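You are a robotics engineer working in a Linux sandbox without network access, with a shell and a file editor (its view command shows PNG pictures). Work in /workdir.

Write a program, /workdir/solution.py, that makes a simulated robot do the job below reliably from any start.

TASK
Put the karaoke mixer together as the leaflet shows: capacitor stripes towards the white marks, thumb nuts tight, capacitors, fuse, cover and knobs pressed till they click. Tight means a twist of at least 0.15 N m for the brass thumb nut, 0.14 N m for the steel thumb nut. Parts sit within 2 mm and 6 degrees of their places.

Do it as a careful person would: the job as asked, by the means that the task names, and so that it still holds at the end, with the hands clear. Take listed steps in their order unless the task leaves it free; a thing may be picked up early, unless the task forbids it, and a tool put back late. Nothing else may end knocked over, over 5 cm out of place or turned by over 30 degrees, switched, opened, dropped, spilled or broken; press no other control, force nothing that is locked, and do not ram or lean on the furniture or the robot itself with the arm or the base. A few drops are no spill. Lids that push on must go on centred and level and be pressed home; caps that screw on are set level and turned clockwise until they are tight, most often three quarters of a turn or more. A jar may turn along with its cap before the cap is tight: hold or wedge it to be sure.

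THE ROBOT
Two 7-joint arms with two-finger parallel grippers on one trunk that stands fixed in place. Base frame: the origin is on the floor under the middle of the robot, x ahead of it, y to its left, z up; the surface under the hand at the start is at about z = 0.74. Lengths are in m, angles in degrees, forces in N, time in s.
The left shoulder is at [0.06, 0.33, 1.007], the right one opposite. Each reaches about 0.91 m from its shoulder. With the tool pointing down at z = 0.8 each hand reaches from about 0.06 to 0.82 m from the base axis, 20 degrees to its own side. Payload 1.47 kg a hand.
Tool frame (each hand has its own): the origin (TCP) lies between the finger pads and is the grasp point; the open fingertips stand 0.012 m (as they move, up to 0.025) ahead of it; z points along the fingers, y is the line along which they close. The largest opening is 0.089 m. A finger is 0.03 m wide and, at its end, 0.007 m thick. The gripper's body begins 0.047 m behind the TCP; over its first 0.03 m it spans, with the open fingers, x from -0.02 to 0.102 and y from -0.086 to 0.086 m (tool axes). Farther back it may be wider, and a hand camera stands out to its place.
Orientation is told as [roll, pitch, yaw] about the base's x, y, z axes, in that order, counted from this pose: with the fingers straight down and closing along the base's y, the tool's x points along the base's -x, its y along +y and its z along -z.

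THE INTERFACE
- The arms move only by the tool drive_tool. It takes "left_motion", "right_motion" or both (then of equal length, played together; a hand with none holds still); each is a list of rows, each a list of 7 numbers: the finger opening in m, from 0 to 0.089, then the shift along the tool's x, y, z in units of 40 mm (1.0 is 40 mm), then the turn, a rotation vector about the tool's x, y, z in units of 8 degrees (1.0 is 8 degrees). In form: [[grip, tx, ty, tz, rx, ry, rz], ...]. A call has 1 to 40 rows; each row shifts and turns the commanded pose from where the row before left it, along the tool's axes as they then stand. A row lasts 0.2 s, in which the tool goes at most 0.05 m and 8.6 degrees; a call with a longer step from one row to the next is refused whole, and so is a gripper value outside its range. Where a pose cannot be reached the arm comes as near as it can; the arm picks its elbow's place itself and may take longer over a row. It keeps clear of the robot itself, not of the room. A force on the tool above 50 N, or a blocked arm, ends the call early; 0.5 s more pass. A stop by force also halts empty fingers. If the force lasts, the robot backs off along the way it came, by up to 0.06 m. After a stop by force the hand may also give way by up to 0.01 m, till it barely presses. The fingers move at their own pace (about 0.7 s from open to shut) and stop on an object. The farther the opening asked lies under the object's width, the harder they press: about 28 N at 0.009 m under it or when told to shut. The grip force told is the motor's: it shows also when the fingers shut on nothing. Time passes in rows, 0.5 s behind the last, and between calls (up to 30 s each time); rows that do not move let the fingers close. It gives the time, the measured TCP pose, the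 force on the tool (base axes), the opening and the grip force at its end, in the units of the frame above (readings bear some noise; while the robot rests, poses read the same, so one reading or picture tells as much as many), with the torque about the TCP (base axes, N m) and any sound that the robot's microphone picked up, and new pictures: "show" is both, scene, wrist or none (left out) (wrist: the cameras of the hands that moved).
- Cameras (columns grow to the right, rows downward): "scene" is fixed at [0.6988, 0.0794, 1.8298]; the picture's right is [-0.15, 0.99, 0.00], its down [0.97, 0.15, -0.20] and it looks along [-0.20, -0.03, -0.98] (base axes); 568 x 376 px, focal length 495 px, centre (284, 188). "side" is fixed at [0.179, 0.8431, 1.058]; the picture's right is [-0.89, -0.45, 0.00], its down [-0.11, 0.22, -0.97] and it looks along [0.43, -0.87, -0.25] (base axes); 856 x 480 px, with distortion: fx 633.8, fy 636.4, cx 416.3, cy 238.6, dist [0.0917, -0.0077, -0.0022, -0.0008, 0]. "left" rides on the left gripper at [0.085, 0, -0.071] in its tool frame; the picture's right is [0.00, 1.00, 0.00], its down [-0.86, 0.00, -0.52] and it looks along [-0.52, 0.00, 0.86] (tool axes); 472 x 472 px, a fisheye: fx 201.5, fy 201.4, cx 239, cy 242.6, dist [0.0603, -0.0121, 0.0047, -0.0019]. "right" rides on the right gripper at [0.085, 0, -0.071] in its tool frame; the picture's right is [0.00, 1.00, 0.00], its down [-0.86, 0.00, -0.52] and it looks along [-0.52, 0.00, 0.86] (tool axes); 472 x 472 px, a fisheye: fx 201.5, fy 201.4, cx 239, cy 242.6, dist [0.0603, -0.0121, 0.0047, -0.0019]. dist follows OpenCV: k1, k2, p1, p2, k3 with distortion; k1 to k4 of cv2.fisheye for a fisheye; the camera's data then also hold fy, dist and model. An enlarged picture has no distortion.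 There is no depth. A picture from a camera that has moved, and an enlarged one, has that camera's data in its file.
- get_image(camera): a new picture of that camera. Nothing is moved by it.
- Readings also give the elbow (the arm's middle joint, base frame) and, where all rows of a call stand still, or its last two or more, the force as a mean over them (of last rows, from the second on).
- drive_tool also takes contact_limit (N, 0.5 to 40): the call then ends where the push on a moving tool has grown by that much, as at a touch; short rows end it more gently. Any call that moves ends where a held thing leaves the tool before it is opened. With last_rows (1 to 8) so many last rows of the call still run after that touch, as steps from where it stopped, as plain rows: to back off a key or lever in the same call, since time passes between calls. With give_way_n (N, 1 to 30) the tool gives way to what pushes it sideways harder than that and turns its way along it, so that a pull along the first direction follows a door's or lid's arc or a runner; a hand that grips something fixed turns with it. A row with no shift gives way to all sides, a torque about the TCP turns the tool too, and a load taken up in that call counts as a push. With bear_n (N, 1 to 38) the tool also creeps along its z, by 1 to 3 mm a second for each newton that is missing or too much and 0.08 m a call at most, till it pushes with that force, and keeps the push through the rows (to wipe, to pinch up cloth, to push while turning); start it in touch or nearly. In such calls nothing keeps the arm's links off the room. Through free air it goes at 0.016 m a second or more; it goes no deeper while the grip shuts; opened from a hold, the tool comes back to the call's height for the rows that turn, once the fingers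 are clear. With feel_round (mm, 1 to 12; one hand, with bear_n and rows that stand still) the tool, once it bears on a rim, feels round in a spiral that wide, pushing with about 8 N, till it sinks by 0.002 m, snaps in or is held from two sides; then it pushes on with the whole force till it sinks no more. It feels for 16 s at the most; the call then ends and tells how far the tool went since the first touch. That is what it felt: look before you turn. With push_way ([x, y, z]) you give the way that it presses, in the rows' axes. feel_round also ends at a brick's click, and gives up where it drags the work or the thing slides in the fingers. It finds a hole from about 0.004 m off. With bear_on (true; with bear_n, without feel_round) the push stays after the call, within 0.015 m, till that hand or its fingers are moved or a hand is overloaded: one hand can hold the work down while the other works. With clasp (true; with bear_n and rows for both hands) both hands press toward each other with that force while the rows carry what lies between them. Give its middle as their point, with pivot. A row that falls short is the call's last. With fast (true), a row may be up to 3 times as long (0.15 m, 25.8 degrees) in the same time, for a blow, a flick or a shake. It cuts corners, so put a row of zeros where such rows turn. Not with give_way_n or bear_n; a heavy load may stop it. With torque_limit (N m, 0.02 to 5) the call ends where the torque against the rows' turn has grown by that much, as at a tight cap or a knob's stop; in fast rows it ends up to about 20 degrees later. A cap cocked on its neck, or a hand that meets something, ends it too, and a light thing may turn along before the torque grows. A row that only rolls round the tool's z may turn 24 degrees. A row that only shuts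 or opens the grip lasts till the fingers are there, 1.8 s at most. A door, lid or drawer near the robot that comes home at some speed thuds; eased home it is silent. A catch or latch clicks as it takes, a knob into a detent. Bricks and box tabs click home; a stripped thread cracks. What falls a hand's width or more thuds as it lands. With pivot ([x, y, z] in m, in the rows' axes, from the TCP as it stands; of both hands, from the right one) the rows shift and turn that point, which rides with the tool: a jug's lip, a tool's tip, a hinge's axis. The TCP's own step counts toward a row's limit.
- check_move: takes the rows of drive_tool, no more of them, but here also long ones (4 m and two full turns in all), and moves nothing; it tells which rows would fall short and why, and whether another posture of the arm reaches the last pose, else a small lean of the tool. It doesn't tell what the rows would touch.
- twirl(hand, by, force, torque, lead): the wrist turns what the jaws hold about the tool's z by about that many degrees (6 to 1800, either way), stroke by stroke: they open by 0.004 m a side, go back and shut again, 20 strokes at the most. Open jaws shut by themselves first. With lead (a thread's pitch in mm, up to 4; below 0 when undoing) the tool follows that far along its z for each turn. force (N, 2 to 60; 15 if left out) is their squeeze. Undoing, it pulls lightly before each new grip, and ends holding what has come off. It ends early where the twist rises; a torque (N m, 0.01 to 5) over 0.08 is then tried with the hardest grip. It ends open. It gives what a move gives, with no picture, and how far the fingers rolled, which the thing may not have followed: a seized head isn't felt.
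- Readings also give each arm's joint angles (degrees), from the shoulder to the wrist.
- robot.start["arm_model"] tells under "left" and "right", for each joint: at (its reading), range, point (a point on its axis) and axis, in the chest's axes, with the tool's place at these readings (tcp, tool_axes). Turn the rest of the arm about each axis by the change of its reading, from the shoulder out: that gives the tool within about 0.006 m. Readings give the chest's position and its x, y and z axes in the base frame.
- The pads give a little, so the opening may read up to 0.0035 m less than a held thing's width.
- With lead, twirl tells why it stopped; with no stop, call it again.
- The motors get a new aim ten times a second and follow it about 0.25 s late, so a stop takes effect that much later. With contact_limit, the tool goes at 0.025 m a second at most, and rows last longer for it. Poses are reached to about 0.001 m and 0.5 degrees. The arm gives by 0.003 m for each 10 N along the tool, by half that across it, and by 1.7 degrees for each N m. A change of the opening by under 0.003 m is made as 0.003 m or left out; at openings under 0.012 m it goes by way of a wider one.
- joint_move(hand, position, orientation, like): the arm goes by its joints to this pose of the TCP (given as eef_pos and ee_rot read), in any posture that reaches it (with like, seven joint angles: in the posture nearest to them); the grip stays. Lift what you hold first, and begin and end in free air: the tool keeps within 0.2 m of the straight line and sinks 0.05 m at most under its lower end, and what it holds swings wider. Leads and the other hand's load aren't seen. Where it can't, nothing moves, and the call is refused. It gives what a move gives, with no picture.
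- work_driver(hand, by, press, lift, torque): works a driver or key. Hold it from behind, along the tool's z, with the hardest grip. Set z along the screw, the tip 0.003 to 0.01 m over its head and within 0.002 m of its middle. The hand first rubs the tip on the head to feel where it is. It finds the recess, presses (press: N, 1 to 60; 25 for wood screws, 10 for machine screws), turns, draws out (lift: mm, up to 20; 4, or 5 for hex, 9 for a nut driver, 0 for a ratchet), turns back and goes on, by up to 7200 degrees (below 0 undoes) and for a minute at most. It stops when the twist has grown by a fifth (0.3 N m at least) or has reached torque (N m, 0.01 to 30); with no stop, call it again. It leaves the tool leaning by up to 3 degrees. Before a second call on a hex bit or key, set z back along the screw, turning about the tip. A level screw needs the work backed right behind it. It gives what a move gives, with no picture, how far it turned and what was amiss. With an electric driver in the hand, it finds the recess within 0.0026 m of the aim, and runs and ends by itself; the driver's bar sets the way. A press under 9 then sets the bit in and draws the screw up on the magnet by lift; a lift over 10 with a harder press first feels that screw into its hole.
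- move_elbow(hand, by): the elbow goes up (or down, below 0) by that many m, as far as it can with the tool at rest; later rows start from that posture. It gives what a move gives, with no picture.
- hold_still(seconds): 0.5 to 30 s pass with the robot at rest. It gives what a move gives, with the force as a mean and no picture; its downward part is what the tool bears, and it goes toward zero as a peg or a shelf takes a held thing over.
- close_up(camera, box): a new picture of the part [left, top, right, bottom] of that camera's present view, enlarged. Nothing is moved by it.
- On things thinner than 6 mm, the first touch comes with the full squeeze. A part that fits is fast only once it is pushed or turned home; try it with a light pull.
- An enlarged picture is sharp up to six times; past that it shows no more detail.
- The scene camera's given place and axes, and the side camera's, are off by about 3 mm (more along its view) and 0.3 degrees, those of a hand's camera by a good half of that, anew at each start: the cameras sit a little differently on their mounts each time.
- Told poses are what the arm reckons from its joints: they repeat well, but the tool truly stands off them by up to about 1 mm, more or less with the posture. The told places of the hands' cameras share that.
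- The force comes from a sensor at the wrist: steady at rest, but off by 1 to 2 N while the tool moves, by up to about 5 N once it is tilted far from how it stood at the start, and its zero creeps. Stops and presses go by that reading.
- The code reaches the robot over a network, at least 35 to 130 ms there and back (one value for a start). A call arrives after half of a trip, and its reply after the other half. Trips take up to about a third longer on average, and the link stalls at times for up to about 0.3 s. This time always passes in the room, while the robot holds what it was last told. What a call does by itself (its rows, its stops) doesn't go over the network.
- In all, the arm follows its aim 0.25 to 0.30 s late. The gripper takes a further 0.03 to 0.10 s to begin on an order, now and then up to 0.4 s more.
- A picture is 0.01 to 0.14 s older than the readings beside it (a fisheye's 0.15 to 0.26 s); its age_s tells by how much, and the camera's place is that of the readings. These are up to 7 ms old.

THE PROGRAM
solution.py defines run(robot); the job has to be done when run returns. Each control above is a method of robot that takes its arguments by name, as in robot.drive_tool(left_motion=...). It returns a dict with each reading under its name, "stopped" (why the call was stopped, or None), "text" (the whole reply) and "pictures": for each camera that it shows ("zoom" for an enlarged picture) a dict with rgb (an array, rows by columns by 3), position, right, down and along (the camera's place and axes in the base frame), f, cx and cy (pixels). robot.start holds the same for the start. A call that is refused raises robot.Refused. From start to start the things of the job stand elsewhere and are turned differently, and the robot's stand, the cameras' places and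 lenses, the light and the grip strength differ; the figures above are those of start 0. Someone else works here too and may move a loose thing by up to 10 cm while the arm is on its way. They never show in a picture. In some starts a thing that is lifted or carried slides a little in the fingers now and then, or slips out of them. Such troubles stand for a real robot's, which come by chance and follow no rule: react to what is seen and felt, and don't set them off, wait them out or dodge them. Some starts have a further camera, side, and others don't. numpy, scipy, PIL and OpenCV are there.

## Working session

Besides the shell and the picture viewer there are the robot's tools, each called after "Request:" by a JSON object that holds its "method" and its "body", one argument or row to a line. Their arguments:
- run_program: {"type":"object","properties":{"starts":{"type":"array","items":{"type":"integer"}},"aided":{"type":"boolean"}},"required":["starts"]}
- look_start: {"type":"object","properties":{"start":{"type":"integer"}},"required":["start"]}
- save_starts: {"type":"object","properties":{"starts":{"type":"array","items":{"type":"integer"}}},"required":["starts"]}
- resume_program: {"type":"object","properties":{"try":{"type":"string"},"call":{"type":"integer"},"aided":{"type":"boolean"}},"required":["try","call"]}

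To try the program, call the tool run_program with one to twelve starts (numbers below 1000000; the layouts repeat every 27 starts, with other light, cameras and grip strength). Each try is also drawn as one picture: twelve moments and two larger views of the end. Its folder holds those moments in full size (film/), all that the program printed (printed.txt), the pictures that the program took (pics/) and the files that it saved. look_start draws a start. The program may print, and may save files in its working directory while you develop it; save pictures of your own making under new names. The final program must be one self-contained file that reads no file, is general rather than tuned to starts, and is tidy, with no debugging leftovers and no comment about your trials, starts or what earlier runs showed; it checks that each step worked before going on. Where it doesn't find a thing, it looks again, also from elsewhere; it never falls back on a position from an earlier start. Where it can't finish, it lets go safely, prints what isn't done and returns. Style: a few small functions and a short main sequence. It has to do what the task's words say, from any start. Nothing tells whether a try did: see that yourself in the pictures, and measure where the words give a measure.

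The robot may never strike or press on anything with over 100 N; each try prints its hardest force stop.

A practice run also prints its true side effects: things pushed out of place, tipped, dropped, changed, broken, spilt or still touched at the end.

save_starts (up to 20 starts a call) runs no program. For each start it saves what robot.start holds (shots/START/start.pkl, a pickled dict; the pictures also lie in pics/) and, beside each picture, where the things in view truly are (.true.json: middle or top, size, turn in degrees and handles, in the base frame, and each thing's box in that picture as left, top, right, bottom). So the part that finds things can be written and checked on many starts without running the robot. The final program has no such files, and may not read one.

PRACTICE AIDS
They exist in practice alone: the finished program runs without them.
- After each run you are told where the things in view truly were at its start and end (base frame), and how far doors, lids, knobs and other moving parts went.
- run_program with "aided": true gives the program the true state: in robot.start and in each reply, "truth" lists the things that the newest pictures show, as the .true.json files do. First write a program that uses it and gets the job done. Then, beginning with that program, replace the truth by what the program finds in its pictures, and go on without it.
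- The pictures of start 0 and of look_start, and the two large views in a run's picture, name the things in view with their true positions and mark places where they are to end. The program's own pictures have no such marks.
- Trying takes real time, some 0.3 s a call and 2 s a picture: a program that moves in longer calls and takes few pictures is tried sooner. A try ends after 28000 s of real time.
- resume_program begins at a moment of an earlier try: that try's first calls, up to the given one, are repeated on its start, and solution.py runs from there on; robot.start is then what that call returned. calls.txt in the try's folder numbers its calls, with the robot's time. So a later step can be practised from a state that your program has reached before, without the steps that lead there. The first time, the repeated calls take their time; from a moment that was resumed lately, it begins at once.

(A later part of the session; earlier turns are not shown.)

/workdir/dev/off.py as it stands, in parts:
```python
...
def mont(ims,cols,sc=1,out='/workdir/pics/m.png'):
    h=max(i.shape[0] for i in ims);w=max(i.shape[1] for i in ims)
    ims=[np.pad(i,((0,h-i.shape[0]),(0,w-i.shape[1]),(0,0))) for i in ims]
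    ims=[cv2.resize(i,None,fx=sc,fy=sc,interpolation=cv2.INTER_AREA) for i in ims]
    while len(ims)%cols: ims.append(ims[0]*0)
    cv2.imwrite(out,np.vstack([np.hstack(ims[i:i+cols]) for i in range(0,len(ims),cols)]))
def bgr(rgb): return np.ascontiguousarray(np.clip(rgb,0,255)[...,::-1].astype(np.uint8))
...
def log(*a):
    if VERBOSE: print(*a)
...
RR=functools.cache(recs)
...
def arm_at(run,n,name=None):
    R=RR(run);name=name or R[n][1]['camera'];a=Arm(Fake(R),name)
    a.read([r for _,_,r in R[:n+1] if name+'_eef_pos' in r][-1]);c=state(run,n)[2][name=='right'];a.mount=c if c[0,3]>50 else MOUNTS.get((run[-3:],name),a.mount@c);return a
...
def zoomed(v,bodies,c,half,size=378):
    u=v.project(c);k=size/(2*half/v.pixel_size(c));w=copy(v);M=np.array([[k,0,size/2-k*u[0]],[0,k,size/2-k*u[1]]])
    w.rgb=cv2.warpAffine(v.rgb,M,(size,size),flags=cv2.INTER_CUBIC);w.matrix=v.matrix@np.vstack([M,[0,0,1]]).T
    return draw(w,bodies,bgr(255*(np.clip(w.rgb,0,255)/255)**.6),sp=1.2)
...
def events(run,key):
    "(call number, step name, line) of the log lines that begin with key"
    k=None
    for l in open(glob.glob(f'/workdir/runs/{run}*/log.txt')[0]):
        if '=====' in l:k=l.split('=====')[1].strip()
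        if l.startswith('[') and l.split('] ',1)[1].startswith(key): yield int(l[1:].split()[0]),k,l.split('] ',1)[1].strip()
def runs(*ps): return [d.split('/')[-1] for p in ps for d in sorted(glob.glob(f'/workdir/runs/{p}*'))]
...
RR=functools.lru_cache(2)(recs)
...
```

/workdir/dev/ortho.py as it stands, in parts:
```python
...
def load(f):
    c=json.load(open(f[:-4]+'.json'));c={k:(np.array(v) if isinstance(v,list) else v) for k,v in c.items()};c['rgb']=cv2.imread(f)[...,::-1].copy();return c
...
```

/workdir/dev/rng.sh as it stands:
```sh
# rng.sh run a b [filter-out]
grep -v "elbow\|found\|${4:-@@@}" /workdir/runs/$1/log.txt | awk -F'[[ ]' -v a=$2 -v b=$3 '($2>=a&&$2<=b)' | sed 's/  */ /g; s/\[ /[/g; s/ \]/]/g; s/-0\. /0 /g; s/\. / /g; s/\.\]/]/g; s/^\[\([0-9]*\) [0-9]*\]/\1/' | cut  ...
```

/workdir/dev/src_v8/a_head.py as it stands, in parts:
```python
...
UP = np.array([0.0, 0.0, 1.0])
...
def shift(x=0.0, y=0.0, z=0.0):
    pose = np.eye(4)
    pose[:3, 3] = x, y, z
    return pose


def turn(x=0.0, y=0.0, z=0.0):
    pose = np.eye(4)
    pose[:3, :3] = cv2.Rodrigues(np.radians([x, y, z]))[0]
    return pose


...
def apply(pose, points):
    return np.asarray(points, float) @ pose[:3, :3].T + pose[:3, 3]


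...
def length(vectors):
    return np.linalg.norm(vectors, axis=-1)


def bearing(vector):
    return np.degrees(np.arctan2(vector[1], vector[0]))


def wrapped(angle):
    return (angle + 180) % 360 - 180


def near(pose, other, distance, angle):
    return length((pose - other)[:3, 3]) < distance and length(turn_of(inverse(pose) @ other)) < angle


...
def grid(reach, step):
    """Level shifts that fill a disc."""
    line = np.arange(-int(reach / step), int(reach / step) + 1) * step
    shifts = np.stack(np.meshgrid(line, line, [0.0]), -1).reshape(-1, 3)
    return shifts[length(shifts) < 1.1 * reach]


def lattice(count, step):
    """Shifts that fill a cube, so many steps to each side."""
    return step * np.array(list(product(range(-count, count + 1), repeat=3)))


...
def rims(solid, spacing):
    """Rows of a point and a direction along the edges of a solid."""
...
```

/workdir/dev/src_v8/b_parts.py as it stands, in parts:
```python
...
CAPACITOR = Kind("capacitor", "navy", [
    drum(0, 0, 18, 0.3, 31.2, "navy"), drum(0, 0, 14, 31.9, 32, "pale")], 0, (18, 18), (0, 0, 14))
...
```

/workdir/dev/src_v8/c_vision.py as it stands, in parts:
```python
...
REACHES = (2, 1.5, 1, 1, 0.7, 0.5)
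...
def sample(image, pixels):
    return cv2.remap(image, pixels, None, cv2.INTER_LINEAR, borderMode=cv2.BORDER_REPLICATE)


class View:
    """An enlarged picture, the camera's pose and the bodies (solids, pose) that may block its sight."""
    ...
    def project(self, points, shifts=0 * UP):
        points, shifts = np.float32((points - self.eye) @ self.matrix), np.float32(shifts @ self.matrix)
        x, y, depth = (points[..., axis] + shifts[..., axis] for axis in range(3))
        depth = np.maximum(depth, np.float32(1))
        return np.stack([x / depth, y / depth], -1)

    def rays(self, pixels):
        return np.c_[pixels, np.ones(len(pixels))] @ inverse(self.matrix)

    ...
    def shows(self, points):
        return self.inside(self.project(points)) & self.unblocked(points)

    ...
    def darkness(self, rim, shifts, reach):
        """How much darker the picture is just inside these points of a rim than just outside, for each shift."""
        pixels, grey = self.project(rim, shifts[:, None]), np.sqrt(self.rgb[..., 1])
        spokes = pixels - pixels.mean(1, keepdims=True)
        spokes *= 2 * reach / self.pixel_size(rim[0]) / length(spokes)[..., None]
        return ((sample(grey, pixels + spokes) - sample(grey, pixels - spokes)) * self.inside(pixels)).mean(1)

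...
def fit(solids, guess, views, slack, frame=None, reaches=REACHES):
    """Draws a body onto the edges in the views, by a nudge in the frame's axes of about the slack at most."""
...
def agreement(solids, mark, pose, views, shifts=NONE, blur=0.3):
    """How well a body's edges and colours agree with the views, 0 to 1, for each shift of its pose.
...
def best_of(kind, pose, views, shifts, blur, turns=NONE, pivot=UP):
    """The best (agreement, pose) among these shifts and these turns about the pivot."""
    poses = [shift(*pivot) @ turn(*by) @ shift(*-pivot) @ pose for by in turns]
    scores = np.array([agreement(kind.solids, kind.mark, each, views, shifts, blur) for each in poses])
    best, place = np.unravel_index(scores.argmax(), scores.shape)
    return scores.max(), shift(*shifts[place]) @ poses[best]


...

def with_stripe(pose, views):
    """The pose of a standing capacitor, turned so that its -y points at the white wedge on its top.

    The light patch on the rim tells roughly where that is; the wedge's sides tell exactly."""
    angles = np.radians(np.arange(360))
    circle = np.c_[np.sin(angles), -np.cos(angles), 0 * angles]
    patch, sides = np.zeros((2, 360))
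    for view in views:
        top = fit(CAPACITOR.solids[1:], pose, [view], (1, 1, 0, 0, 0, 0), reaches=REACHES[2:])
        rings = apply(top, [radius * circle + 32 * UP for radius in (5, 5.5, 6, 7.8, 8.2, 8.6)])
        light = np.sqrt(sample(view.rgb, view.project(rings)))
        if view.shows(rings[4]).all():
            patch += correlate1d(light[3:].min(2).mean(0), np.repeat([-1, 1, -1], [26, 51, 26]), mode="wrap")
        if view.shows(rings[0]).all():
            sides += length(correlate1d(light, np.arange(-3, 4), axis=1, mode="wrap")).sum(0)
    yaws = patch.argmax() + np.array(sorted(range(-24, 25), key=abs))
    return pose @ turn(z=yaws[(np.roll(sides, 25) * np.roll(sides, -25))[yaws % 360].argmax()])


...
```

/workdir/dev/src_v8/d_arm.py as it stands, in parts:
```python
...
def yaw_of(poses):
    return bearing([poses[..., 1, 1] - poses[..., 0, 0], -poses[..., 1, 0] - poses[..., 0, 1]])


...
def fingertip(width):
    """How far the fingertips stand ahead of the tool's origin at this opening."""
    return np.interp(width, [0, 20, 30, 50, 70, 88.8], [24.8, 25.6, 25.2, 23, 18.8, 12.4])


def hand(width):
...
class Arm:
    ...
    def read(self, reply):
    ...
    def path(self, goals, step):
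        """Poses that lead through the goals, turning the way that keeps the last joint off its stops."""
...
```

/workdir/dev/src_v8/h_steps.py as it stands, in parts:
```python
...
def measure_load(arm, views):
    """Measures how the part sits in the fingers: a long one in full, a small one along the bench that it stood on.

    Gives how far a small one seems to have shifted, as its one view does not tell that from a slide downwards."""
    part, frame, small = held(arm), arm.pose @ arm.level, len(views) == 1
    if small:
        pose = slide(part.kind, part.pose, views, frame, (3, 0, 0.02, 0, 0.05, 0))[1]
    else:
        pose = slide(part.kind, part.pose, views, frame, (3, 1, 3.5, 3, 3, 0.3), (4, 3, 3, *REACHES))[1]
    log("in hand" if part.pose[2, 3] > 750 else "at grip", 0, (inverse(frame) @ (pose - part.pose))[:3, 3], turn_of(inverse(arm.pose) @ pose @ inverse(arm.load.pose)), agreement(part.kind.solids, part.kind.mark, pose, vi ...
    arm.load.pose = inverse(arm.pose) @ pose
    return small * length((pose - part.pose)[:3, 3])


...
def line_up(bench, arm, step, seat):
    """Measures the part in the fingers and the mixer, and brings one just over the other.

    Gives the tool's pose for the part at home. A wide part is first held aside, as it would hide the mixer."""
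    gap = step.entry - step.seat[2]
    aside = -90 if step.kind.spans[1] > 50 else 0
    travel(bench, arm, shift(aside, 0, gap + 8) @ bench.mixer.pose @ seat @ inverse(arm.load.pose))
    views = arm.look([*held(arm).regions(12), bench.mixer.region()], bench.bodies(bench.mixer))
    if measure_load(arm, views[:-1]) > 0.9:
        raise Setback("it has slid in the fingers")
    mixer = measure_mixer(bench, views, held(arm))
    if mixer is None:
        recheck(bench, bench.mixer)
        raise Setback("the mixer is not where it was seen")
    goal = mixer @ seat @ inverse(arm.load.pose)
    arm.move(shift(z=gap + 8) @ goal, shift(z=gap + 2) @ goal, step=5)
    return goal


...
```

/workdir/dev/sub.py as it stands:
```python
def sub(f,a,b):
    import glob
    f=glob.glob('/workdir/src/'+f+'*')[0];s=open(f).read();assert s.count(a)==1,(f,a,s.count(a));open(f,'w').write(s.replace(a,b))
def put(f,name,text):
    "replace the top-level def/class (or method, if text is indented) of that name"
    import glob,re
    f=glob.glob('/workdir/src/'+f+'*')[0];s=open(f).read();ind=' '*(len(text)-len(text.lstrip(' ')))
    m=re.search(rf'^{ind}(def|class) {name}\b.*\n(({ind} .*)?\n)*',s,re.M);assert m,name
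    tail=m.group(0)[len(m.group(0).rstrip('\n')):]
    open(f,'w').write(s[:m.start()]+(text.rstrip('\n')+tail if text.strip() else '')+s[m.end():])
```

```bash
cd /workdir && cat > /tmp/g.py <<'X'
exec(open('/workdir/dev/off.py').read())
num=lambda l:[float(x) for x in re.findall(r'-?\d+\.\d*|-?\d+',l)]
rows=[]
for run in runs('022','023','024','025','026','027','028','029','030','032','035','036'):
    if not os.path.exists(f'runs/{run}/log.txt'):continue
    try:
        G=[(n,num(l)) for n,k,l in events(run,'at grip') if k=='capacitor'];H=[(n,num(l)) for n,k,l in events(run,'in hand') if k=='capacitor'];C=[(n,num(l)) for n,k,l in events(run,'CHECK') if k=='capacitor']
    except IndexError: continue
    for n,h in H:
        g=[x for x in G if x[0]<n];c=[x for x in C if n<x[0]<n+25]
        if g: rows.append((run[:3]+run[-3:],n,g[-1][1][6],h[6],c[0][1][6] if c else np.nan,h[1],h[7]))
A=np.array([r[2:] for r in rows]);print(len(A),np.nanstd(A,0))
for r in rows:
    if max(abs(r[2]),abs(r[3]),np.nan_to_num(abs(r[4])))>2.5:print(r)
run='036_start251'
mont([bgr(255*(RR(run)[n][2]['pictures']['zoom']['rgb']/255)**.6) for n in (122,127,131,142)],4,1)
X
python3 /tmp/g.py; sh dev/rng.sh 036_start251 229 335 | cut -c1-200 | head -50
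```

```text
170 [2.11 3.18 2.36 1.09 0.08]
('022171', 202, -1.0, -5.9, -6.0, -0.2, 0.41)
('022179', 145, 0.0, -3.0, nan, 2.0, 0.54)
('022181', 194, -8.0, 0.0, -8.0, -0.7, 0.5)
('027110', 206, -1.0, -7.0, -0.0, -0.2, 0.69)
('028115', 166, 24.0, 0.0, nan, 0.0, 0.44)
('028115', 191, -1.0, -24.0, nan, -11.0, 0.39)
('028115', 232, 1.0, 7.0, nan, 7.9, 0.34)
('028120', 275, 5.0, -13.0, nan, 0.0, 0.41)
('036251', 132, -1.0, 23.8, 26.0, 0.8, 0.41)
('036265', 156, -1.0, -14.9, -1.0, -0.3, 0.6)
('036265', 193, 1.0, -3.0, 1.0, 0.7, 0.49)
229 gripped 17.6 18
231 at grip 0 [0.4 0 0] [0 0 0] 0.61 17.6
234 SETBACK the right hand did not get to its place
238 lowered [0.5 0.2 4.4]
240 ===== capacitor 
240 plan right 7.4 direct yaw 120 179 lean [-6.9 -4] 27
243 inspect capacitor 0.75 [-1.8 0.5 -0] 2.0
243 plan right 6.5 direct yaw 122 179 lean [-6.8 -4.2] 27
245 at pick [0.2 0.2 -0.2]
246 gripped 18.0 18
248 at grip 0 [0.3 0 0] [0.1 0 -1] 0.62 18.0
251 SETBACK the right hand did not get to its place
255 lowered [1.1 -0.9 2.7]
257 ===== capacitor 
257 plan right 7.9 direct yaw 75 74 lean [7.7 -2.1] 27
260 inspect capacitor 0.76 [-1.2 -0.9 -0] 10.0
260 plan right 7.2 direct yaw 85 74 lean [8 -0.7] 27
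262 at pick [0.1 0.5 0]
263 gripped 17.6 18
265 at grip 0 [0.2 0 0] [0.3 0 2] 0.61 17.6
268 SETBACK the right hand did not get to its place
272 lowered [-0.1 0.8 4.3]
274 ===== capacitor 
274 plan right 9.5 direct yaw 75 -16 lean [7.7 -2.1] 27
277 inspect capacitor 0.71 [0.3 0.6 -0] -1.0
277 plan right 8.6 direct yaw 74 -16 lean [7.7 -2.2] 27
279 at pick [-0.2 -0.2 0.5]
280 gripped 18.0 18
282 at grip 0 [0.2 0 0] [0 0 -0] 0.58 18.0
285 SETBACK the right hand did not get to its place
290 lowered [0.3 0.9 0.7]
292 ===== capacitor 
292 plan right 12.2 direct yaw 135 -76 lean [-5.7 -5.7] 27
295 inspect capacitor 0.75 [0.3 1.1 -0] -2.0
295 plan right 11.3 direct yaw 133 -76 lean [-5.9 -5.5] 27
297 at pick [-0.4 0.5 0.8]
298 gripped 17.6 18
300 at grip 0 [0.1 0 0] [0 0 -0] 0.61 17.6
304 SETBACK the right hand did not get to its place
308 lowered [-0.2 -0.1 1.2]
310 ===== capacitor 
310 plan left 1.7 direct yaw 120 179 lean [0 0] 27
314 inspect capacitor 0.83 [-2 -0.3 -0] 3.0
314 plan left 0.8 direct yaw 123 179 lean [0 0] 27
316 at pick [-0.1 -0.6 -0.1]
317 gripped 18.0 18
319 at grip 0 [0.6 0 0] [0 0 -0] 0.69 18.0
325 in hand 0 [-0.4 0 -0] [0 0 -0] 0.27 18.0
325 mixer 0.63 [-0.1 -1.7 -0] -0.1
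327 SETBACK the left hand did not get to its place
```

View /workdir/pics/m.png

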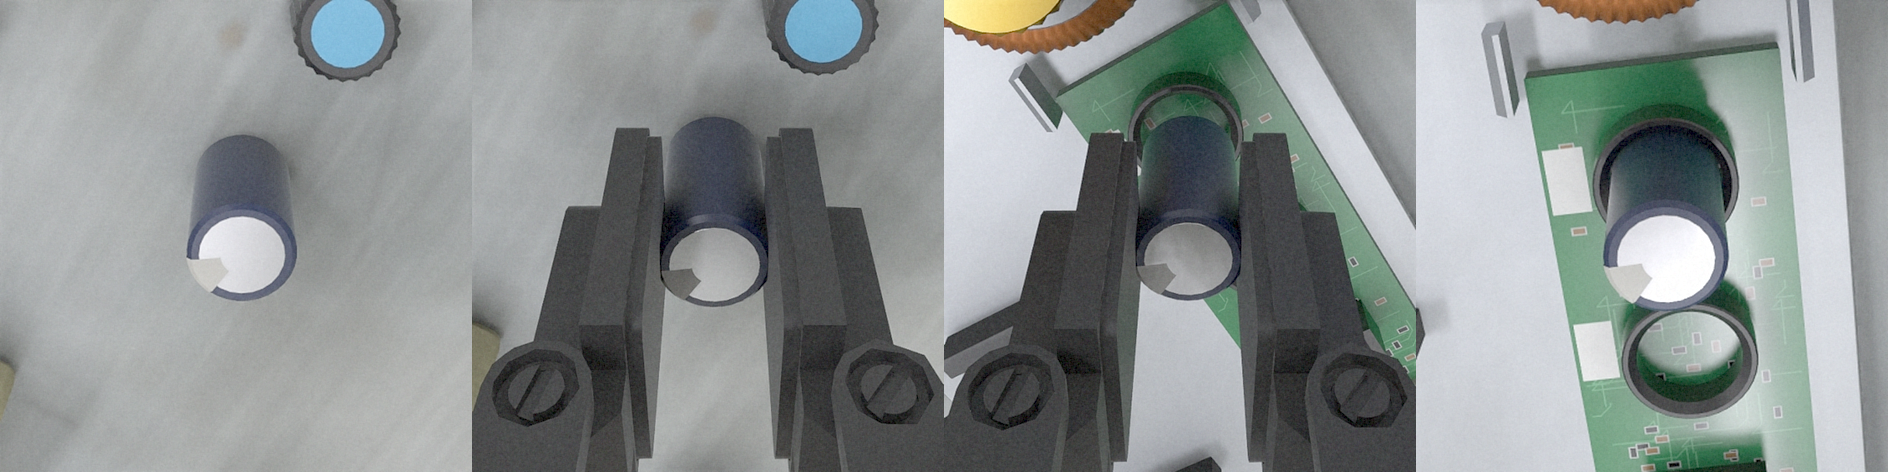

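```bash
cd /workdir && cat > /tmp/g2.py <<'X'
exec(open('/workdir/dev/off.py').read())
num=lambda l:[float(x) for x in re.findall(r'-?\d+\.\d*|-?\d+',l)]
# collect capacitor views: (tag, view, rough pose)
S=[]
for run in runs('025','027','029','030','032','035','036'):
    if not os.path.exists(f'runs/{run}/rec.pkl'):continue
    ev=sorted([(n,key,l) for key in('inspect','at grip','in hand','CHECK') for n,k,l in events(run,key) if k=='capacitor'])
    for n,key,l in ev:
        m=n-1 if key in('in hand','CHECK') else n
        R=RR(run)
        if R[m][0]!='close_up':continue
        a=arm_at(run,m);p=R[m][2]['pictures']['zoom']
        S.append((run[:3]+run[-3:],n,key,l,{k:p[k] for k in('rgb','f','cx','cy')},a.pose,a.mount,a.width))
pickle.dump(S,open('/tmp/caps.pkl','wb'));print(len(S))
X
time python3 /tmp/g2.py
```

```text
594
real	0m8.088s
user	0m3.105s
sys	0m2.248s
```

```bash
cd /workdir && cat > /tmp/g3.py <<'X'
exec(open('/workdir/dev/off.py').read())
S=pickle.load(open('/tmp/caps.pkl','rb'));out=[]
for tag,n,key,l,p,P,M,w in S:
    v=View(p,P@M,[(hand(w),P)])
    if key in('at grip','in hand'):
        # top of the capacitor ~18 mm above the lowest fingertip corner
        low=apply(P,[(x,0,fingertip(w)) for x in(-15,15)])[:,2].min();z=low-14 if key=='in hand' else 740
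        c=apply(P,(0,0,fingertip(w)-9))
    else:
        z=740 if key=='inspect' else 750.6;r=v.rays(np.array([[p['rgb'].shape[1]/2,p['rgb'].shape[0]/2]]))[0];c=v.eye+r*(z+16-v.eye[2])/r[2]
    g=best_of(CAPACITOR,shift(*c[:2],z),[v],grid(14,1),1)[1]
    g=fit(CAPACITOR.solids,g,[v],(3,3,0,0,0,0));s=agreement(CAPACITOR.solids,'navy',g,[v])[0]
    out.append((tag,n,key,l,p,P,M,w,g,s))
pickle.dump(out,open('/tmp/caps2.pkl','wb'))
rng=np.random.default_rng(0);bad=[];ims=[]
for tag,n,key,l,p,P,M,w,g,s in out:
    if s<.5:continue
    v=View(p,P@M,[(hand(w),P)]);ys=[bearing(with_stripe(shift(*rng.normal(0,.6,2),rng.normal(0,.5))@g@turn(z=rng.uniform(0,360)*(key in('inspect','CHECK'))),[v])[:,0]) for k in range(6)] if key in('inspect','CHECK') else None
    if ys is not None and np.ptp(wrapped(np.array(ys)-ys[0]))>3: print(tag,n,key,round(s,2),np.round(ys))
print(np.mean([o[-1]>.5 for o in out]))
for o in out:
    if o[0]=='036251' and o[1]==132:
        tag,n,key,l,p,P,M,w,g,s=o;v=View(p,P@M,[(hand(w),P)]);print(s)
        angles = np.radians(np.arange(360));circle = np.c_[np.sin(angles), -np.cos(angles), 0 * angles]
        for d in(-1.5,-1,0,1,1.5):
            q=shift(*P[:2,0]*d)@g@turn(z=-91)
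            top = fit(CAPACITOR.solids[1:], q, [v], (1, 1, 0, 0, 0, 0), reaches=REACHES[2:]);rings = apply(top, [radius * circle + 32 * UP for radius in (5, 5.5, 6, 7.8, 8.2, 8.6)])
            print(d,(top-g)[:3,3],[v.shows(r).mean() for r in rings],bearing(with_stripe(q,[v])[:,0]));ims.append(zoomed(v,[(CAPACITOR.solids,top)],g[:3,3]+25*UP,18))
mont(ims,5)
X
time python3 /tmp/g3.py | sed 's/np.float64//g'
```

```text
025191 120 inspect 0.78 [148. 148. 148. 144. 148. 148.]
025191 144 inspect 0.74 [-81. -84. -83. -84. -84.  79.]
025198 159 inspect 0.8 [-60. -66. -60. -60. -60. -60.]
025198 185 inspect 0.71 [134. 134. 133. 134. 133. 126.]
025198 206 CHECK 0.71 [ -82.  -81.  -81.  -81. -133.  -82.]
025201 155 CHECK 0.72 [ -96.   -4.  -96.  -96. -171.  -96.]
025201 178 CHECK 0.69 [-95. -96. -95. -96. -96. -87.]
025202 118 inspect 0.73 [ 115.  116.  115.  115.  116. -100.]
025202 162 CHECK 0.68 [-94. -85. -86. -86. -85. -86.]
025203 155 inspect 0.78 [72. 71. 81. 71. 71. 71.]
025206 158 inspect 0.78 [109. 109. 109. 109. 101. 108.]
025207 122 inspect 0.81 [73. 83. 84. 83. 83. 83.]
025207 147 inspect 0.79 [-74. -74. -74. -83. -74. -74.]
025210 169 inspect 0.76 [ 72.  72.  72.  65. 178.  72.]
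025210 182 inspect 0.75 [  91. -123.   91.   91.   91.   91.]
025210 202 CHECK 0.7 [ 97. -84. -84. -84. -83. -84.]
025211 151 inspect 0.74 [-180. -180. -180.  180.  180. -126.]
025211 172 CHECK 0.7 [-95. -89. -37.  73. -89. -89.]
025215 151 CHECK 0.72 [-82. -87. -88. -88. -87. -83.]
025215 156 inspect 0.72 [-105. -101. -101. -100. -100. -100.]
025215 177 CHECK 0.69 [-87. -87. -87. -87. -78. -87.]
027108 215 inspect 0.75 [-175. -171. -174. -174. -174. -166.]
027109 167 inspect 0.78 [ 47.  46.  47.  47.  39. -40.]
027109 188 CHECK 0.69 [ -90.  -90.  -90.  -90. -158.  -90.]
027109 191 inspect 0.76 [-141. -141. -140. -133. -141. -141.]
027110 162 inspect 0.5 [-83. 141. -82. 141. -82. 128.]
027110 173 inspect 0.83 [-30. 166. -30. -29. -29. -30.]
027110 193 CHECK 0.71 [-94. -94. 112. -94. -94. -94.]
027110 196 inspect 0.79 [147. 147. 147. 147. 147. 141.]
027111 309 inspect 0.7 [ 17.  17.  16. 170.  11. 171.]
027111 329 CHECK 0.7 [-94. -93. -93. -93. -93. -90.]
027115 141 inspect 0.75 [-28. 146. -28. -28. -28. -28.]
027115 161 CHECK 0.73 [ -40.  -85.  -84.  -84.  -84. -140.]
027119 166 inspect 0.75 [29. 29. 29. 39. 29. 29.]
027119 187 inspect 0.63 [-99. -99. -98. -99. -98. -91.]
027119 210 inspect 0.8 [158. 158. 158. 158. 157. 148.]
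029216 146 inspect 0.72 [ 142. -174. -174. -174. -174. -174.]
029216 166 CHECK 0.65 [-39. -88. -88. -88. -88. -89.]
029217 153 CHECK 0.71 [-89. -90. -40. -90. -90. -90.]
029217 157 inspect 0.79 [-140. -141.  -13. -141. -140. -150.]
029218 140 inspect 0.83 [-83. -84.  67. 158. -84. -84.]
029218 164 inspect 0.81 [149. 148. 148. 141. 148. 148.]
029219 169 inspect 0.79 [-54. -54. -54. -50. -54. -54.]
029219 188 inspect 0.82 [-64. -64. -64.  68. -54. -64.]
029220 149 inspect 0.8 [116. 123. 115. 115. 115. 123.]
029220 169 CHECK 0.69 [-88. -88. -88. -88. -88. -93.]
029220 173 inspect 0.77 [-28. -29. -21. -28. -29. -28.]
029221 118 inspect 0.72 [80. 80. 30. 81. 80. 80.]
029222 131 inspect 0.75 [82. 92. 83. 82. 83. 83.]
029222 154 inspect 0.73 [ 94.  95. -92.  95.  95.  94.]
029223 116 inspect 0.76 [-28. -28. 122. -28. -28. -28.]
029223 137 CHECK 0.72 [ -83.  -83. -167.  -36.  -84.  -83.]
029223 160 CHECK 0.67 [-85. -85. -86. -86. -85. -95.]
029224 141 inspect 0.76 [ -30.  -31. -166.  -31.  -94.  -30.]
029225 146 inspect 0.8 [-61. -61. -61. -60. 175. -60.]
029225 158 inspect 0.83 [-61. -62. -74. -61. -61. -61.]
029225 199 CHECK 0.73 [ -84.  -83.  -83. -128.  -83.  -85.]
029226 130 inspect 0.75 [94. 94. 94. 88. 94. 94.]
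029227 118 inspect 0.79 [28. 29. 29. 24. 37. 28.]
029227 141 inspect 0.78 [156. 157. 158. 166. 158. 158.]
030120 143 inspect 0.8 [  59. -112. -112. -112. -104.   64.]
030120 163 CHECK 0.7 [-97. -96. -96. 176. -51. -96.]
030120 166 inspect 0.78 [113. 105. 113. 114. 113. 114.]
030120 186 CHECK 0.68 [-97. -97.  80. -97. -97. -97.]
030121 136 CHECK 0.7 [-87. -88. -87. -87. -79. -88.]
030121 159 CHECK 0.68 [-86. -87. -86.  94. -86. -96.]
030122 147 inspect 0.79 [-85. -85. -85. -78. -86. -85.]
030122 190 CHECK 0.72 [111. 110. 110. 110. 116. 118.]
030123 119 inspect 0.82 [21. 21. 21. 21. 13. 21.]
030123 139 inspect 0.71 [4. 8. 5. 4. 5. 5.]
030123 184 CHECK 0.68 [ -90.  -90.  -90. -101.  -90.  -90.]
030125 166 inspect 0.78 [108. 109. 108. 108. 101. 109.]
030125 186 inspect 0.53 [  52.   37. -170.   59.  167.   28.]
030125 189 inspect 0.54 [-17. -21. -20.  -8. -11.  -9.]
030126 183 CHECK 0.67 [-90. -90. -90. -90.  85. -90.]
030127 197 inspect 0.75 [  16.   10.   16. -164.   16.   17.]
030127 217 CHECK 0.72 [-90. -90. -89. -90. -89. -82.]
030128 187 CHECK 0.68 [-90.  78. -90. -90. -90. -90.]
030129 180 inspect 0.65 [-110. -108. -109.   59. -109. -108.]
030129 212 CHECK 0.72 [180. -83. -83. 176. -83. -84.]
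030129 248 CHECK 0.7 [-72. -83. -83. -83. -83. -83.]
030130 137 inspect 0.75 [115. 116. 121. 115. 114. 115.]
030130 149 inspect 0.78 [-178. -179. -171. -179. -132. -179.]
030130 170 CHECK 0.7 [ -90. -128.  -89.  -90.  -90.  -90.]
030130 174 inspect 0.81 [91. 96. 91. 90. 91. 90.]
030131 149 inspect 0.79 [-162. -162. -162. -162. -154. -163.]
030131 169 CHECK 0.71 [-89.  22.  38. -89. -90. -89.]
030131 172 inspect 0.75 [-130. -121. -140. -131. -130. -131.]
030131 192 inspect 0.63 [-149.  -55. -106. -104. -106. -104.]
030131 203 inspect 0.81 [-94. -90. -90. -90. -90. -90.]
030131 226 CHECK 0.69 [-88. -88. -82. -88. -89. -89.]
032231 157 CHECK 0.69 [-90. -17. -89. -37. -90. -90.]
032231 161 inspect 0.79 [44. 52. 52. 52. 51. 52.]
032237 164 inspect 0.79 [-165. -165. -165.  -14. -166. -166.]
032237 187 inspect 0.75 [72. 70. 72. 72. 72. 75.]
032237 219 CHECK 0.69 [-84. -84. -84. -76. -84. -84.]
035240 144 CHECK 0.69 [-26. -92. -92. -91. -92. -91.]
035240 147 inspect 0.73 [-12. -18. -18. -18. -18. -18.]
035241 137 CHECK 0.68 [-92. -92. 102. -92. -92. -92.]
035242 134 inspect 0.76 [153. 153. 154. 153. 142. 154.]
035243 125 inspect 0.83 [126. 119. 119. 119. 118. 119.]
035244 147 inspect 0.72 [-145. -141. -141. -140. -140. -140.]
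035244 167 CHECK 0.69 [-90. -90. -91. 131. -90. -90.]
035244 190 CHECK 0.66 [-89.  86. -88. -89. -89. -89.]
035245 123 inspect 0.8 [-73. -74. -73. -73. -84. -74.]
035245 147 inspect 0.79 [147. 148. 147. 148. 148. 140.]
035245 167 CHECK 0.7 [-95. -96. -96. -96. -96. -85.]
035246 118 inspect 0.71 [17. 17. 27. 18. 18. 17.]
035246 138 CHECK 0.73 [-92. -92. -92. -93.  88. -93.]
035246 162 CHECK 0.7 [-91. -91. -96. -91. -91. -91.]
035247 195 CHECK 0.67 [-87. -88. -89. -84. -89. -89.]
035248 141 CHECK 0.7 [ 25. -83. -90. -90. -90. -90.]
035248 145 inspect 0.77 [-60. -61. -71. -60. -61. -61.]
035248 166 CHECK 0.69 [-98. -90. -90. -89. -90. -90.]
035249 129 inspect 0.72 [83. 94. 82. 82. 82. 83.]
035249 149 CHECK 0.67 [-88. -87. -87. -87. -86. -94.]
035250 162 CHECK 0.68 [-85. -94. -85. -93. -85. -85.]
035264 163 CHECK 0.69 [-84. -83. -83. -83. -76. -84.]
035264 166 inspect 0.75 [  72.   72.   79.   72. -161.   72.]
036251 122 inspect 0.74 [-31. -31. -32. -31. -83. -30.]
036251 192 inspect 0.51 [-77. -69. -77. -83. -76. -76.]
036251 195 inspect 0.53 [ -67.  -26. -160.  -69.  -70.  -67.]
036251 202 inspect 0.53 [ -65.  -15. -114. -114.  -12.  -16.]
036251 226 inspect 0.73 [ 102.  104.  102.   91. -118.  102.]
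036251 243 inspect 0.75 [-132. -138. -148. -139. -148. -148.]
036251 277 inspect 0.71 [ -1.  -1.  -1. -10.  -1.  -1.]
036251 314 inspect 0.83 [-147. -148. -147. -148. -148. -158.]
036252 183 CHECK 0.69 [-82. -82. -82. -82. -23. -82.]
036252 208 CHECK 0.71 [-81. -28. -89. -81. -81. -81.]
036253 150 CHECK 0.69 [-97. -88. -98. -98. -98. -97.]
036253 153 inspect 0.77 [-122. -111. -111. -111. -111. -111.]
036254 140 CHECK 0.69 [-87. -86. -86. -87. -81. -87.]
036255 146 inspect 0.78 [-113. -113. -113. -113. -112. -155.]
036255 189 CHECK 0.67 [ 83. -96. -96. -96. -97. -97.]
036256 119 inspect 0.76 [117. 115. 115. 125. 115. 115.]
036256 143 inspect 0.79 [67. 67. 67. 67. 67. 76.]
036256 163 CHECK 0.65 [-94. -86. -86. -85. -86. -86.]
036258 119 inspect 0.79 [-123.   21.   21.   21.   21.   21.]
036258 144 inspect 0.78 [52. 52. 52. 52. 53. 45.]
036258 164 CHECK 0.69 [-90. -90. -90. -90. -90. -98.]
036259 122 inspect 0.72 [ 6. 11. 11. 11. 11. 11.]
036259 145 inspect 0.75 [-128. -128. -128. -119. -128. -128.]
036259 165 CHECK 0.66 [ -90.  -90. -104.  -90.  -89.  -90.]
036260 142 inspect 0.77 [108. 108.  98. 108. 112. 108.]
036261 141 CHECK 0.67 [ -91. -100.  -91.  -91.  -92.  -88.]
036261 144 inspect 0.78 [-138.  -83.  -74.  -74.  -74.  -74.]
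036265 134 inspect 0.74 [115. 115. 171. 115. 121.  23.]
036265 167 CHECK 0.71 [ -91.  -91.  -91. -129. -100.  -90.]
036265 171 inspect 0.79 [90. 90. 90. 90. 95. 90.]
036265 183 inspect 0.75 [-28. -38. -19. -29. -33. -29.]
0.9663299663299664
0.45258156033041513
-1.5 [-0.22 -0.15 -0.  ] [(1.0), (1.0), (1.0), (0.9222222222222223), (0.8194444444444444), (0.7305555555555555)] -114.99999999958304
-1 [-0.18 -0.06  0.  ] [(1.0), (1.0), (1.0), (0.9194444444444444), (0.8194444444444444), (0.7305555555555555)] -114.99999999958304
0 [-0.05  0.14  0.  ] [(1.0), (1.0), (1.0), (0.9194444444444444), (0.8194444444444444), (0.7305555555555555)] -90.99999999958298
1 [ 0.12  0.48 -0.  ] [(1.0), (1.0), (1.0), (0.9138888888888889), (0.825), (0.7333333333333333)] -86.99999999958295
1.5 [ 0.15  0.5  -0.  ] [(1.0), (1.0), (1.0), (0.9166666666666666), (0.825), (0.7333333333333333)] -86.99999999958295
real	0m19.341s
user	0m19.137s
sys	0m0.780s
```

View /workdir/pics/m.png

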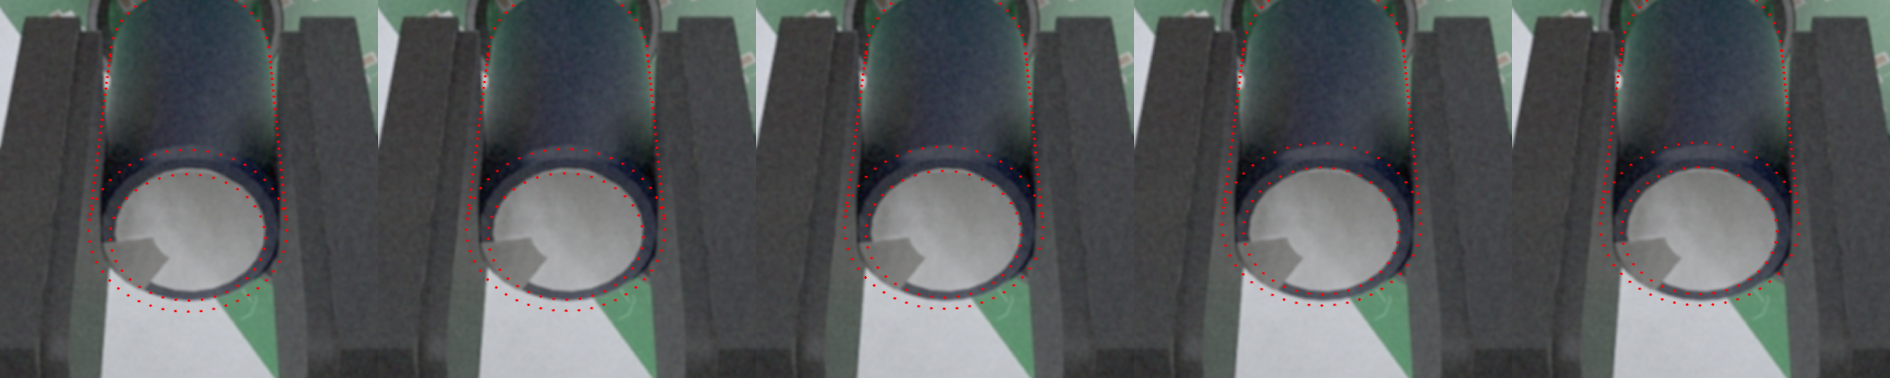

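```bash
cd /workdir && cat > /tmp/g4.py <<'X'
exec(open('/workdir/dev/off.py').read())
out=pickle.load(open('/tmp/caps2.pkl','rb'))
def ws(pose, views, mode):
    angles = np.radians(np.arange(360))
    circle = np.c_[np.sin(angles), -np.cos(angles), 0 * angles]
    patch, sides = np.zeros((2, 360))
    for view in views:
        top=pose
        if 'd' in mode:
            for step in (0.5,0.1):
                shifts=grid(8*step,step)
                top=shift(*shifts[view.darkness(apply(top,7*circle[::6]+32*UP),shifts,0.1+step/2).argmin()])@top
        if 'l' in mode:
            for step in (0.7,0.15):
                shifts=lattice(5,step)
                top=shift(*shifts[view.darkness(apply(top,7*circle[::6]+32*UP),shifts,0.1+step/2).argmin()])@top
        if 'c' in mode:
            shifts=grid(4,0.4)
            top=shift(*shifts[view.darkness(apply(top,7*circle[::6]+32*UP),shifts,0.25).argmin()])@top
        if 'f' in mode: top = fit(CAPACITOR.solids[1:], top, [view], (1, 1, 0, 0, 0, 0), reaches=REACHES[2:])
        if 'F' in mode: top = fit(CAPACITOR.solids[1:], top, [view], (2, 2, 2, 0, 0, 0), reaches=REACHES[3:])
        rings = apply(top, [radius * circle + 32 * UP for radius in (5, 5.5, 6, 7.8, 8.2, 8.6)])
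        light = np.sqrt(sample(view.rgb, view.project(rings)))
        if view.shows(rings[4]).all():
            patch += correlate1d(light[3:].min(2).mean(0), np.repeat([-1, 1, -1], [26, 51, 26]), mode="wrap")
        if view.shows(rings[0]).all():
            sides += length(correlate1d(light, np.arange(-3, 4), axis=1, mode="wrap")).sum(0)
    yaws = patch.argmax() + np.array(sorted(range(-24, 25), key=abs))
    return pose @ turn(z=yaws[(np.roll(sides, 25) * np.roll(sides, -25))[yaws % 360].argmax()])
modes=sys.argv[1:];E=defaultdict(list);ref={}
for tag,n,key,l,p,P,M,w,g,s in out:
    if s<(.6 if key in('inspect','CHECK') else .4):continue
    v=View(p,P@M,[(hand(w),P)]);free=key in('inspect','CHECK')
    if free: y=bearing(ws(g,[v],'cF')[:,0]);ref[tag]=[y,None]
    elif tag not in ref: continue
    elif key=='at grip': y=ref[tag][0];ref[tag][1]=y-yaw_of(P)
    elif ref[tag][1] is None: continue
    else: y=ref[tag][1]+yaw_of(P)
    for m in modes:
        rng=np.random.default_rng(n)
        ys=[bearing(ws(shift(*rng.normal(0,.6,2),rng.normal(0,.5 if free else 2))@g@turn(z=rng.uniform(0,360) if free else y+rng.uniform(-8,8)),[v],m)[:,0]) for k in range(5)]
        E[m].append((tag,n,key,round(s,2),wrapped(np.array(ys)-y)))
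for m in modes:
    print(m,[(k,np.mean([abs(e[4])>3 for e in E[m] if e[2]==k]).round(3),np.clip([e[4] for e in E[m] if e[2]==k],-3,3).std().round(2)) for k in('inspect','at grip','in hand','CHECK')])
for e in [e for e in E[modes[-1]] if abs(e[4]).max()>3][:25]:print(*e[:4],e[4].round())
X
time python3 /tmp/g4.py f d l cf cF | sed 's/np.float64//g'
```

```text
f [('inspect', (0.129), (1.17)), ('at grip', (0.453), (2.14)), ('in hand', (0.402), (2.07)), ('CHECK', (0.098), (1.03))]
d [('inspect', (0.0), (0.47)), ('at grip', (0.018), (0.94)), ('in hand', (0.063), (1.14)), ('CHECK', (0.0), (0.46))]
l [('inspect', (0.0), (0.47)), ('at grip', (0.001), (0.78)), ('in hand', (0.038), (0.95)), ('CHECK', (0.0), (0.53))]
cf [('inspect', (0.0), (0.4)), ('at grip', (0.019), (0.91)), ('in hand', (0.049), (1.04)), ('CHECK', (0.0), (0.41))]
cF [('inspect', (0.0), (0.39)), ('at grip', (0.014), (0.78)), ('in hand', (0.049), (0.95)), ('CHECK', (0.0), (0.41))]
025203 137 at grip 0.69 [1. 1. 5. 2. 1.]
025203 160 at grip 0.72 [ 0.  3.  1. -0.  0.]
025207 158 in hand 0.7 [ 1. -4.  1.  0.  1.]
027110 201 at grip 0.71 [6. 1. 1. 1. 1.]
027110 206 in hand 0.66 [7. 8. 7. 7. 8.]
029220 183 in hand 0.65 [ 0. -4. -0. -0. -0.]
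030120 148 at grip 0.68 [-3. -0. -0. -0. -1.]
030122 157 in hand 0.64 [ -2.  -1.  -1. -17.  -1.]
030122 180 in hand 0.63 [ -1.  -1.  -1.  -1. -17.]
030127 207 in hand 0.6 [ 0. -0.  3.  0.  0.]
030128 148 at grip 0.69 [-19.   1.  -1.  -0.   0.]
035242 139 at grip 0.57 [  0.  -0. -27.  -1.  -0.]
035244 157 in hand 0.65 [0. 1. 0. 8. 1.]
035244 180 in hand 0.64 [-1. -1. -1. -1.  4.]
035245 157 in hand 0.72 [-1. -0.  0. 11. -0.]
035247 180 at grip 0.63 [0. 0. 4. 0. 2.]
035248 131 in hand 0.65 [  0.   0.   0.  -7. -20.]
036251 132 in hand 0.45 [4. 4. 3. 3. 4.]
036251 265 at grip 0.58 [ -1.  -2.  -1. -16. -15.]
036251 325 in hand 0.41 [ 5. -5.  4.  4.  8.]
036253 158 at grip 0.71 [ 1. -4.  1.  0.  1.]
036261 131 in hand 0.64 [-1. -1. -1. -3. -6.]
036265 156 in hand 0.58 [15. 15. 15. 15. 15.]
036265 193 in hand 0.53 [2. 3. 2. 3. 2.]
real	1m4.366s
user	1m4.374s
sys	0m0.176s
```

```bash
cd /workdir && python3 - <<'X'
s=open('/tmp/g4.py').read()
s=s.replace("        if 'c' in mode:","""        if 'm' in mode:
            for step in (0.7,0.3,0.1):
                shifts=lattice(5,step)*(1,1,3)@view.pose[:3,:3].T
                top=shift(*shifts[view.darkness(apply(top,7*circle[::6]+32*UP),shifts,0.1+step/2).argmin()])@top
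        if 'n' in mode:
            for step in (0.6,0.15):
                shifts=lattice(5,step)*(1,1,4)@view.pose[:3,:3].T
                top=shift(*shifts[view.darkness(apply(top,7*circle[::6]+32*UP),shifts,step).argmin()])@top
        if 'c' in mode:""")
open('/tmp/g4.py','w').write(s)
X
time python3 /tmp/g4.py lF n m | sed 's/np.float64//g'
```

```text
lF [('inspect', (0.0), (0.4)), ('at grip', (0.0), (0.67)), ('in hand', (0.035), (0.86)), ('CHECK', (0.0), (0.42))]
n [('inspect', (0.01), (0.65)), ('at grip', (0.005), (0.87)), ('in hand', (0.043), (1.03)), ('CHECK', (0.261), (1.71))]
m [('inspect', (0.006), (0.54)), ('at grip', (0.003), (0.76)), ('in hand', (0.032), (0.88)), ('CHECK', (0.005), (0.56))]
025211 194 at grip 0.51 [-2. -1. -2. -3. -2.]
027108 215 inspect 0.75 [4. 4. 3. 3. 3.]
027110 206 in hand 0.66 [7. 8. 7. 7. 8.]
027119 166 inspect 0.75 [-3.  1. -3. -3. -3.]
035244 152 at grip 0.66 [-0. -2.  0.  1. -3.]
035244 190 CHECK 0.66 [ 6. -0.  1.  1.  6.]
035247 195 CHECK 0.67 [0. 0. 1. 6. 0.]
036251 132 in hand 0.45 [4. 4. 3. 3. 4.]
036251 325 in hand 0.41 [0. 6. 4. 6. 6.]
036265 156 in hand 0.58 [15. 16. 15. 16. 15.]
036265 193 in hand 0.53 [2. 3. 3. 3. 2.]
real	1m39.867s
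user	1m39.687s
sys	0m0.216s
```

```bash
cd /workdir && cat > /tmp/s.py <<'X'
exec(open('/workdir/dev/sub.py').read())
sub('c','''def with_stripe(pose, views):''','''def on_bright_top(pose, view):
    """The pose of a standing capacitor, shifted so that its top lies on the bright disc in this view."""
    top = CAPACITOR.solids[1]
    for step in (0.7, 0.15):
        shifts, rim = lattice(5, step), apply(pose, rims(top, 0.7)[:, :3])
        pose = shift(*shifts[view.darkness(rim, shifts, 0.1 + step / 2).argmin()]) @ pose
    return fit([top], pose, [view], (2, 2, 2, 0, 0, 0), reaches=REACHES[3:])


def with_stripe(pose, views):''')
sub('c','''        top = fit(CAPACITOR.solids[1:], pose, [view], (1, 1, 0, 0, 0, 0), reaches=REACHES[2:])
        rings = apply(top, [radius''','''        rings = apply(on_bright_top(pose, view), [radius''')
sub('h','''    Gives how far a small one seems to have shifted, as its one view does not tell that from a slide downwards."""''',
'''    Tells whether the measure can be trusted: not if a small part has moved, as one view leaves its depth open."""''')
sub('h','''    return small * length((pose - part.pose)[:3, 3])''','''    return not small or near(pose, part.pose, 0.9, 4)''')
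sub('h','''    if measure_load(arm, views[:-1]) > 0.9:''','''    if not measure_load(arm, views[:-1]):''')
X
python3 /tmp/s.py; sed -i "s/^def ws(pose, views, mode):/def ws(pose, views, mode):\n    if mode=='N':return with_stripe(pose,views)/" /tmp/g4.py; python3 /tmp/g4.py N | sed 's/np.float64//g'; sh dev/rng.sh 036_start260 228 300 | cut -c1-150;  sh dev/rng.sh 036_start261 420 445 | cut -c1-150
```

```text
N [('inspect', (0.0), (0.4)), ('at grip', (0.0), (0.66)), ('in hand', (0.035), (0.86)), ('CHECK', (0.0), (0.41))]
027110 206 in hand 0.66 [7. 8. 7. 7. 8.]
036251 132 in hand 0.45 [4. 4. 3. 3. 4.]
036251 325 in hand 0.41 [8. 3. 7. 9. 8.]
036265 156 in hand 0.58 [15. 15. 15. 15. 15.]
036265 193 in hand 0.53 [3. 3. 3. 3. 2.]
228 at pick [0 -0.3 0.7]
229 gripped 15.9 16
232 at grip 0 [0 -0.1 -0.2] [-0.1 -0.4 -0] 0.69 15.9
238 in hand 0 [-0.1 0 0.1] [0 0 -0] 0.67 15.9
238 mixer 0.62 [0.7 0.2 0] 0.1
240 lowered [-0.4 -0.5 3.6]
240 before [492.1 -77.9 787.4] [0.0, -0.2, 0.1]
241 bore 8 {} [492.3 -78 787.4] [-2.3, 1.6, 8.0]
242 eased [492.2 -77.3 787.4] [-0.2, 0.2, 0.3]
243 lowered [0.1 -0.5 3.6]
243 before [492.3 -77.8 787.4] [-0.5, 0.3, 0.2]
244 bore 8 {} [492.7 -78.1 787.6] [-2.6, 1.8, 7.8]
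245 eased [492.6 -77.6 787.6] [-0.3, 0.5, 0.4]
246 lowered [0.1 -0.3 3.8]
246 before [492.7 -77.9 787.6] [-0.4, -0.1, 0.3]
247 > drive_tool the left tool went since the first touch: [-0.003, 0.0008, -0.0006]
247 bore 8 {'feel_round': 3} [490 -77.4 786.9] [-0.2, 0.2, 7.6]
248 eased [489.1 -76.2 786.8] [2.6, -2.2, 0.3]
249 lowered [-0.2 0 3]
249 SUNK 0 [-3.6 1.2 3]
249 SETBACK it does not go into its seat
252 lowered [-0.1 -0.3 13.2]
254 ===== tone board 
254 plan right 1.6 direct yaw -30 -90 lean [0 0] 25
259 inspect tone board 0.82 [0.5 -0.5 0] -0.4
259 plan right 1.1 direct yaw -30 -90 lean [0 -0] 25
261 at pick [0 0 0.1]
262 gripped 15.9 16
265 at grip 0 [0.2 0 -0.1] [-0.1 0 -0] 0.72 15.9
266 > drive_tool stopped in row 5 (right hand): the held thing left the tool; the commanded pose is now the measured one
266 SETBACK the tone board left the fingers
280 ===== tone board 
280 plan right 2.4 direct yaw 149 90 lean [0 -0] 25
285 inspect tone board 0.13 [2.8 6.1 -0] 2.7
298 SETBACK the tone board is not where it was seen
298 ===== tone board 
298 plan right 5.8 direct yaw -31 -90 lean [0 0] 25
421 lowered [0.6 0.1 5.4]
421 before [559.9 -44.1 810.8] [-0.7, 0.7, -0.3]
422 > drive_tool heard: snap
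422 bore 26 {} [558.6 -44.5 800] [-6.9, -2.5, 27.7]
423 eased [558.1 -45.4 800.2] [1.1, 2.1, 1.7]
423 SUNK 1 [-1.2 -1.2 -5.2]
429 mixer 0.61 [0.1 0 0] -0.1
429 CHECK black knob 0 [-0.5 0.3 0.2] [-0.1 -0.1 0] 0.72
429 ===== black knob 
429 plan right 3.4 direct yaw -165 -90 lean [0 -0] 26
432 inspect black knob 0.76 [-1.2 0.7 0] 0.0
432 plan right 2.9 direct yaw -180 -90 lean [0 -0] 26
435 inspect black knob 0.75 [-0.2 0.2 0] -0.0
435 plan right 4.9 direct yaw -165 -90 lean [0 -0] 26
438 inspect black knob 0.76 [0 -0.2 0] 0.0
438 plan right 2.9 direct yaw -180 -90 lean [0 -0] 26
438 SETBACK its place stays unclear
438 ===== black knob 
438 plan right 4.7 direct yaw -180 -90 lean [0 -0] 26
441 inspect black knob 0.75 [0.1 0.4 0] -0.0
441 plan right 5.6 direct yaw 120 -90 lean [0 -0] 26
444 inspect black knob 0.81 [0.3 0 0] -0.0
444 plan right 4.6 direct yaw 120 -90 lean [0 -0] 26
```

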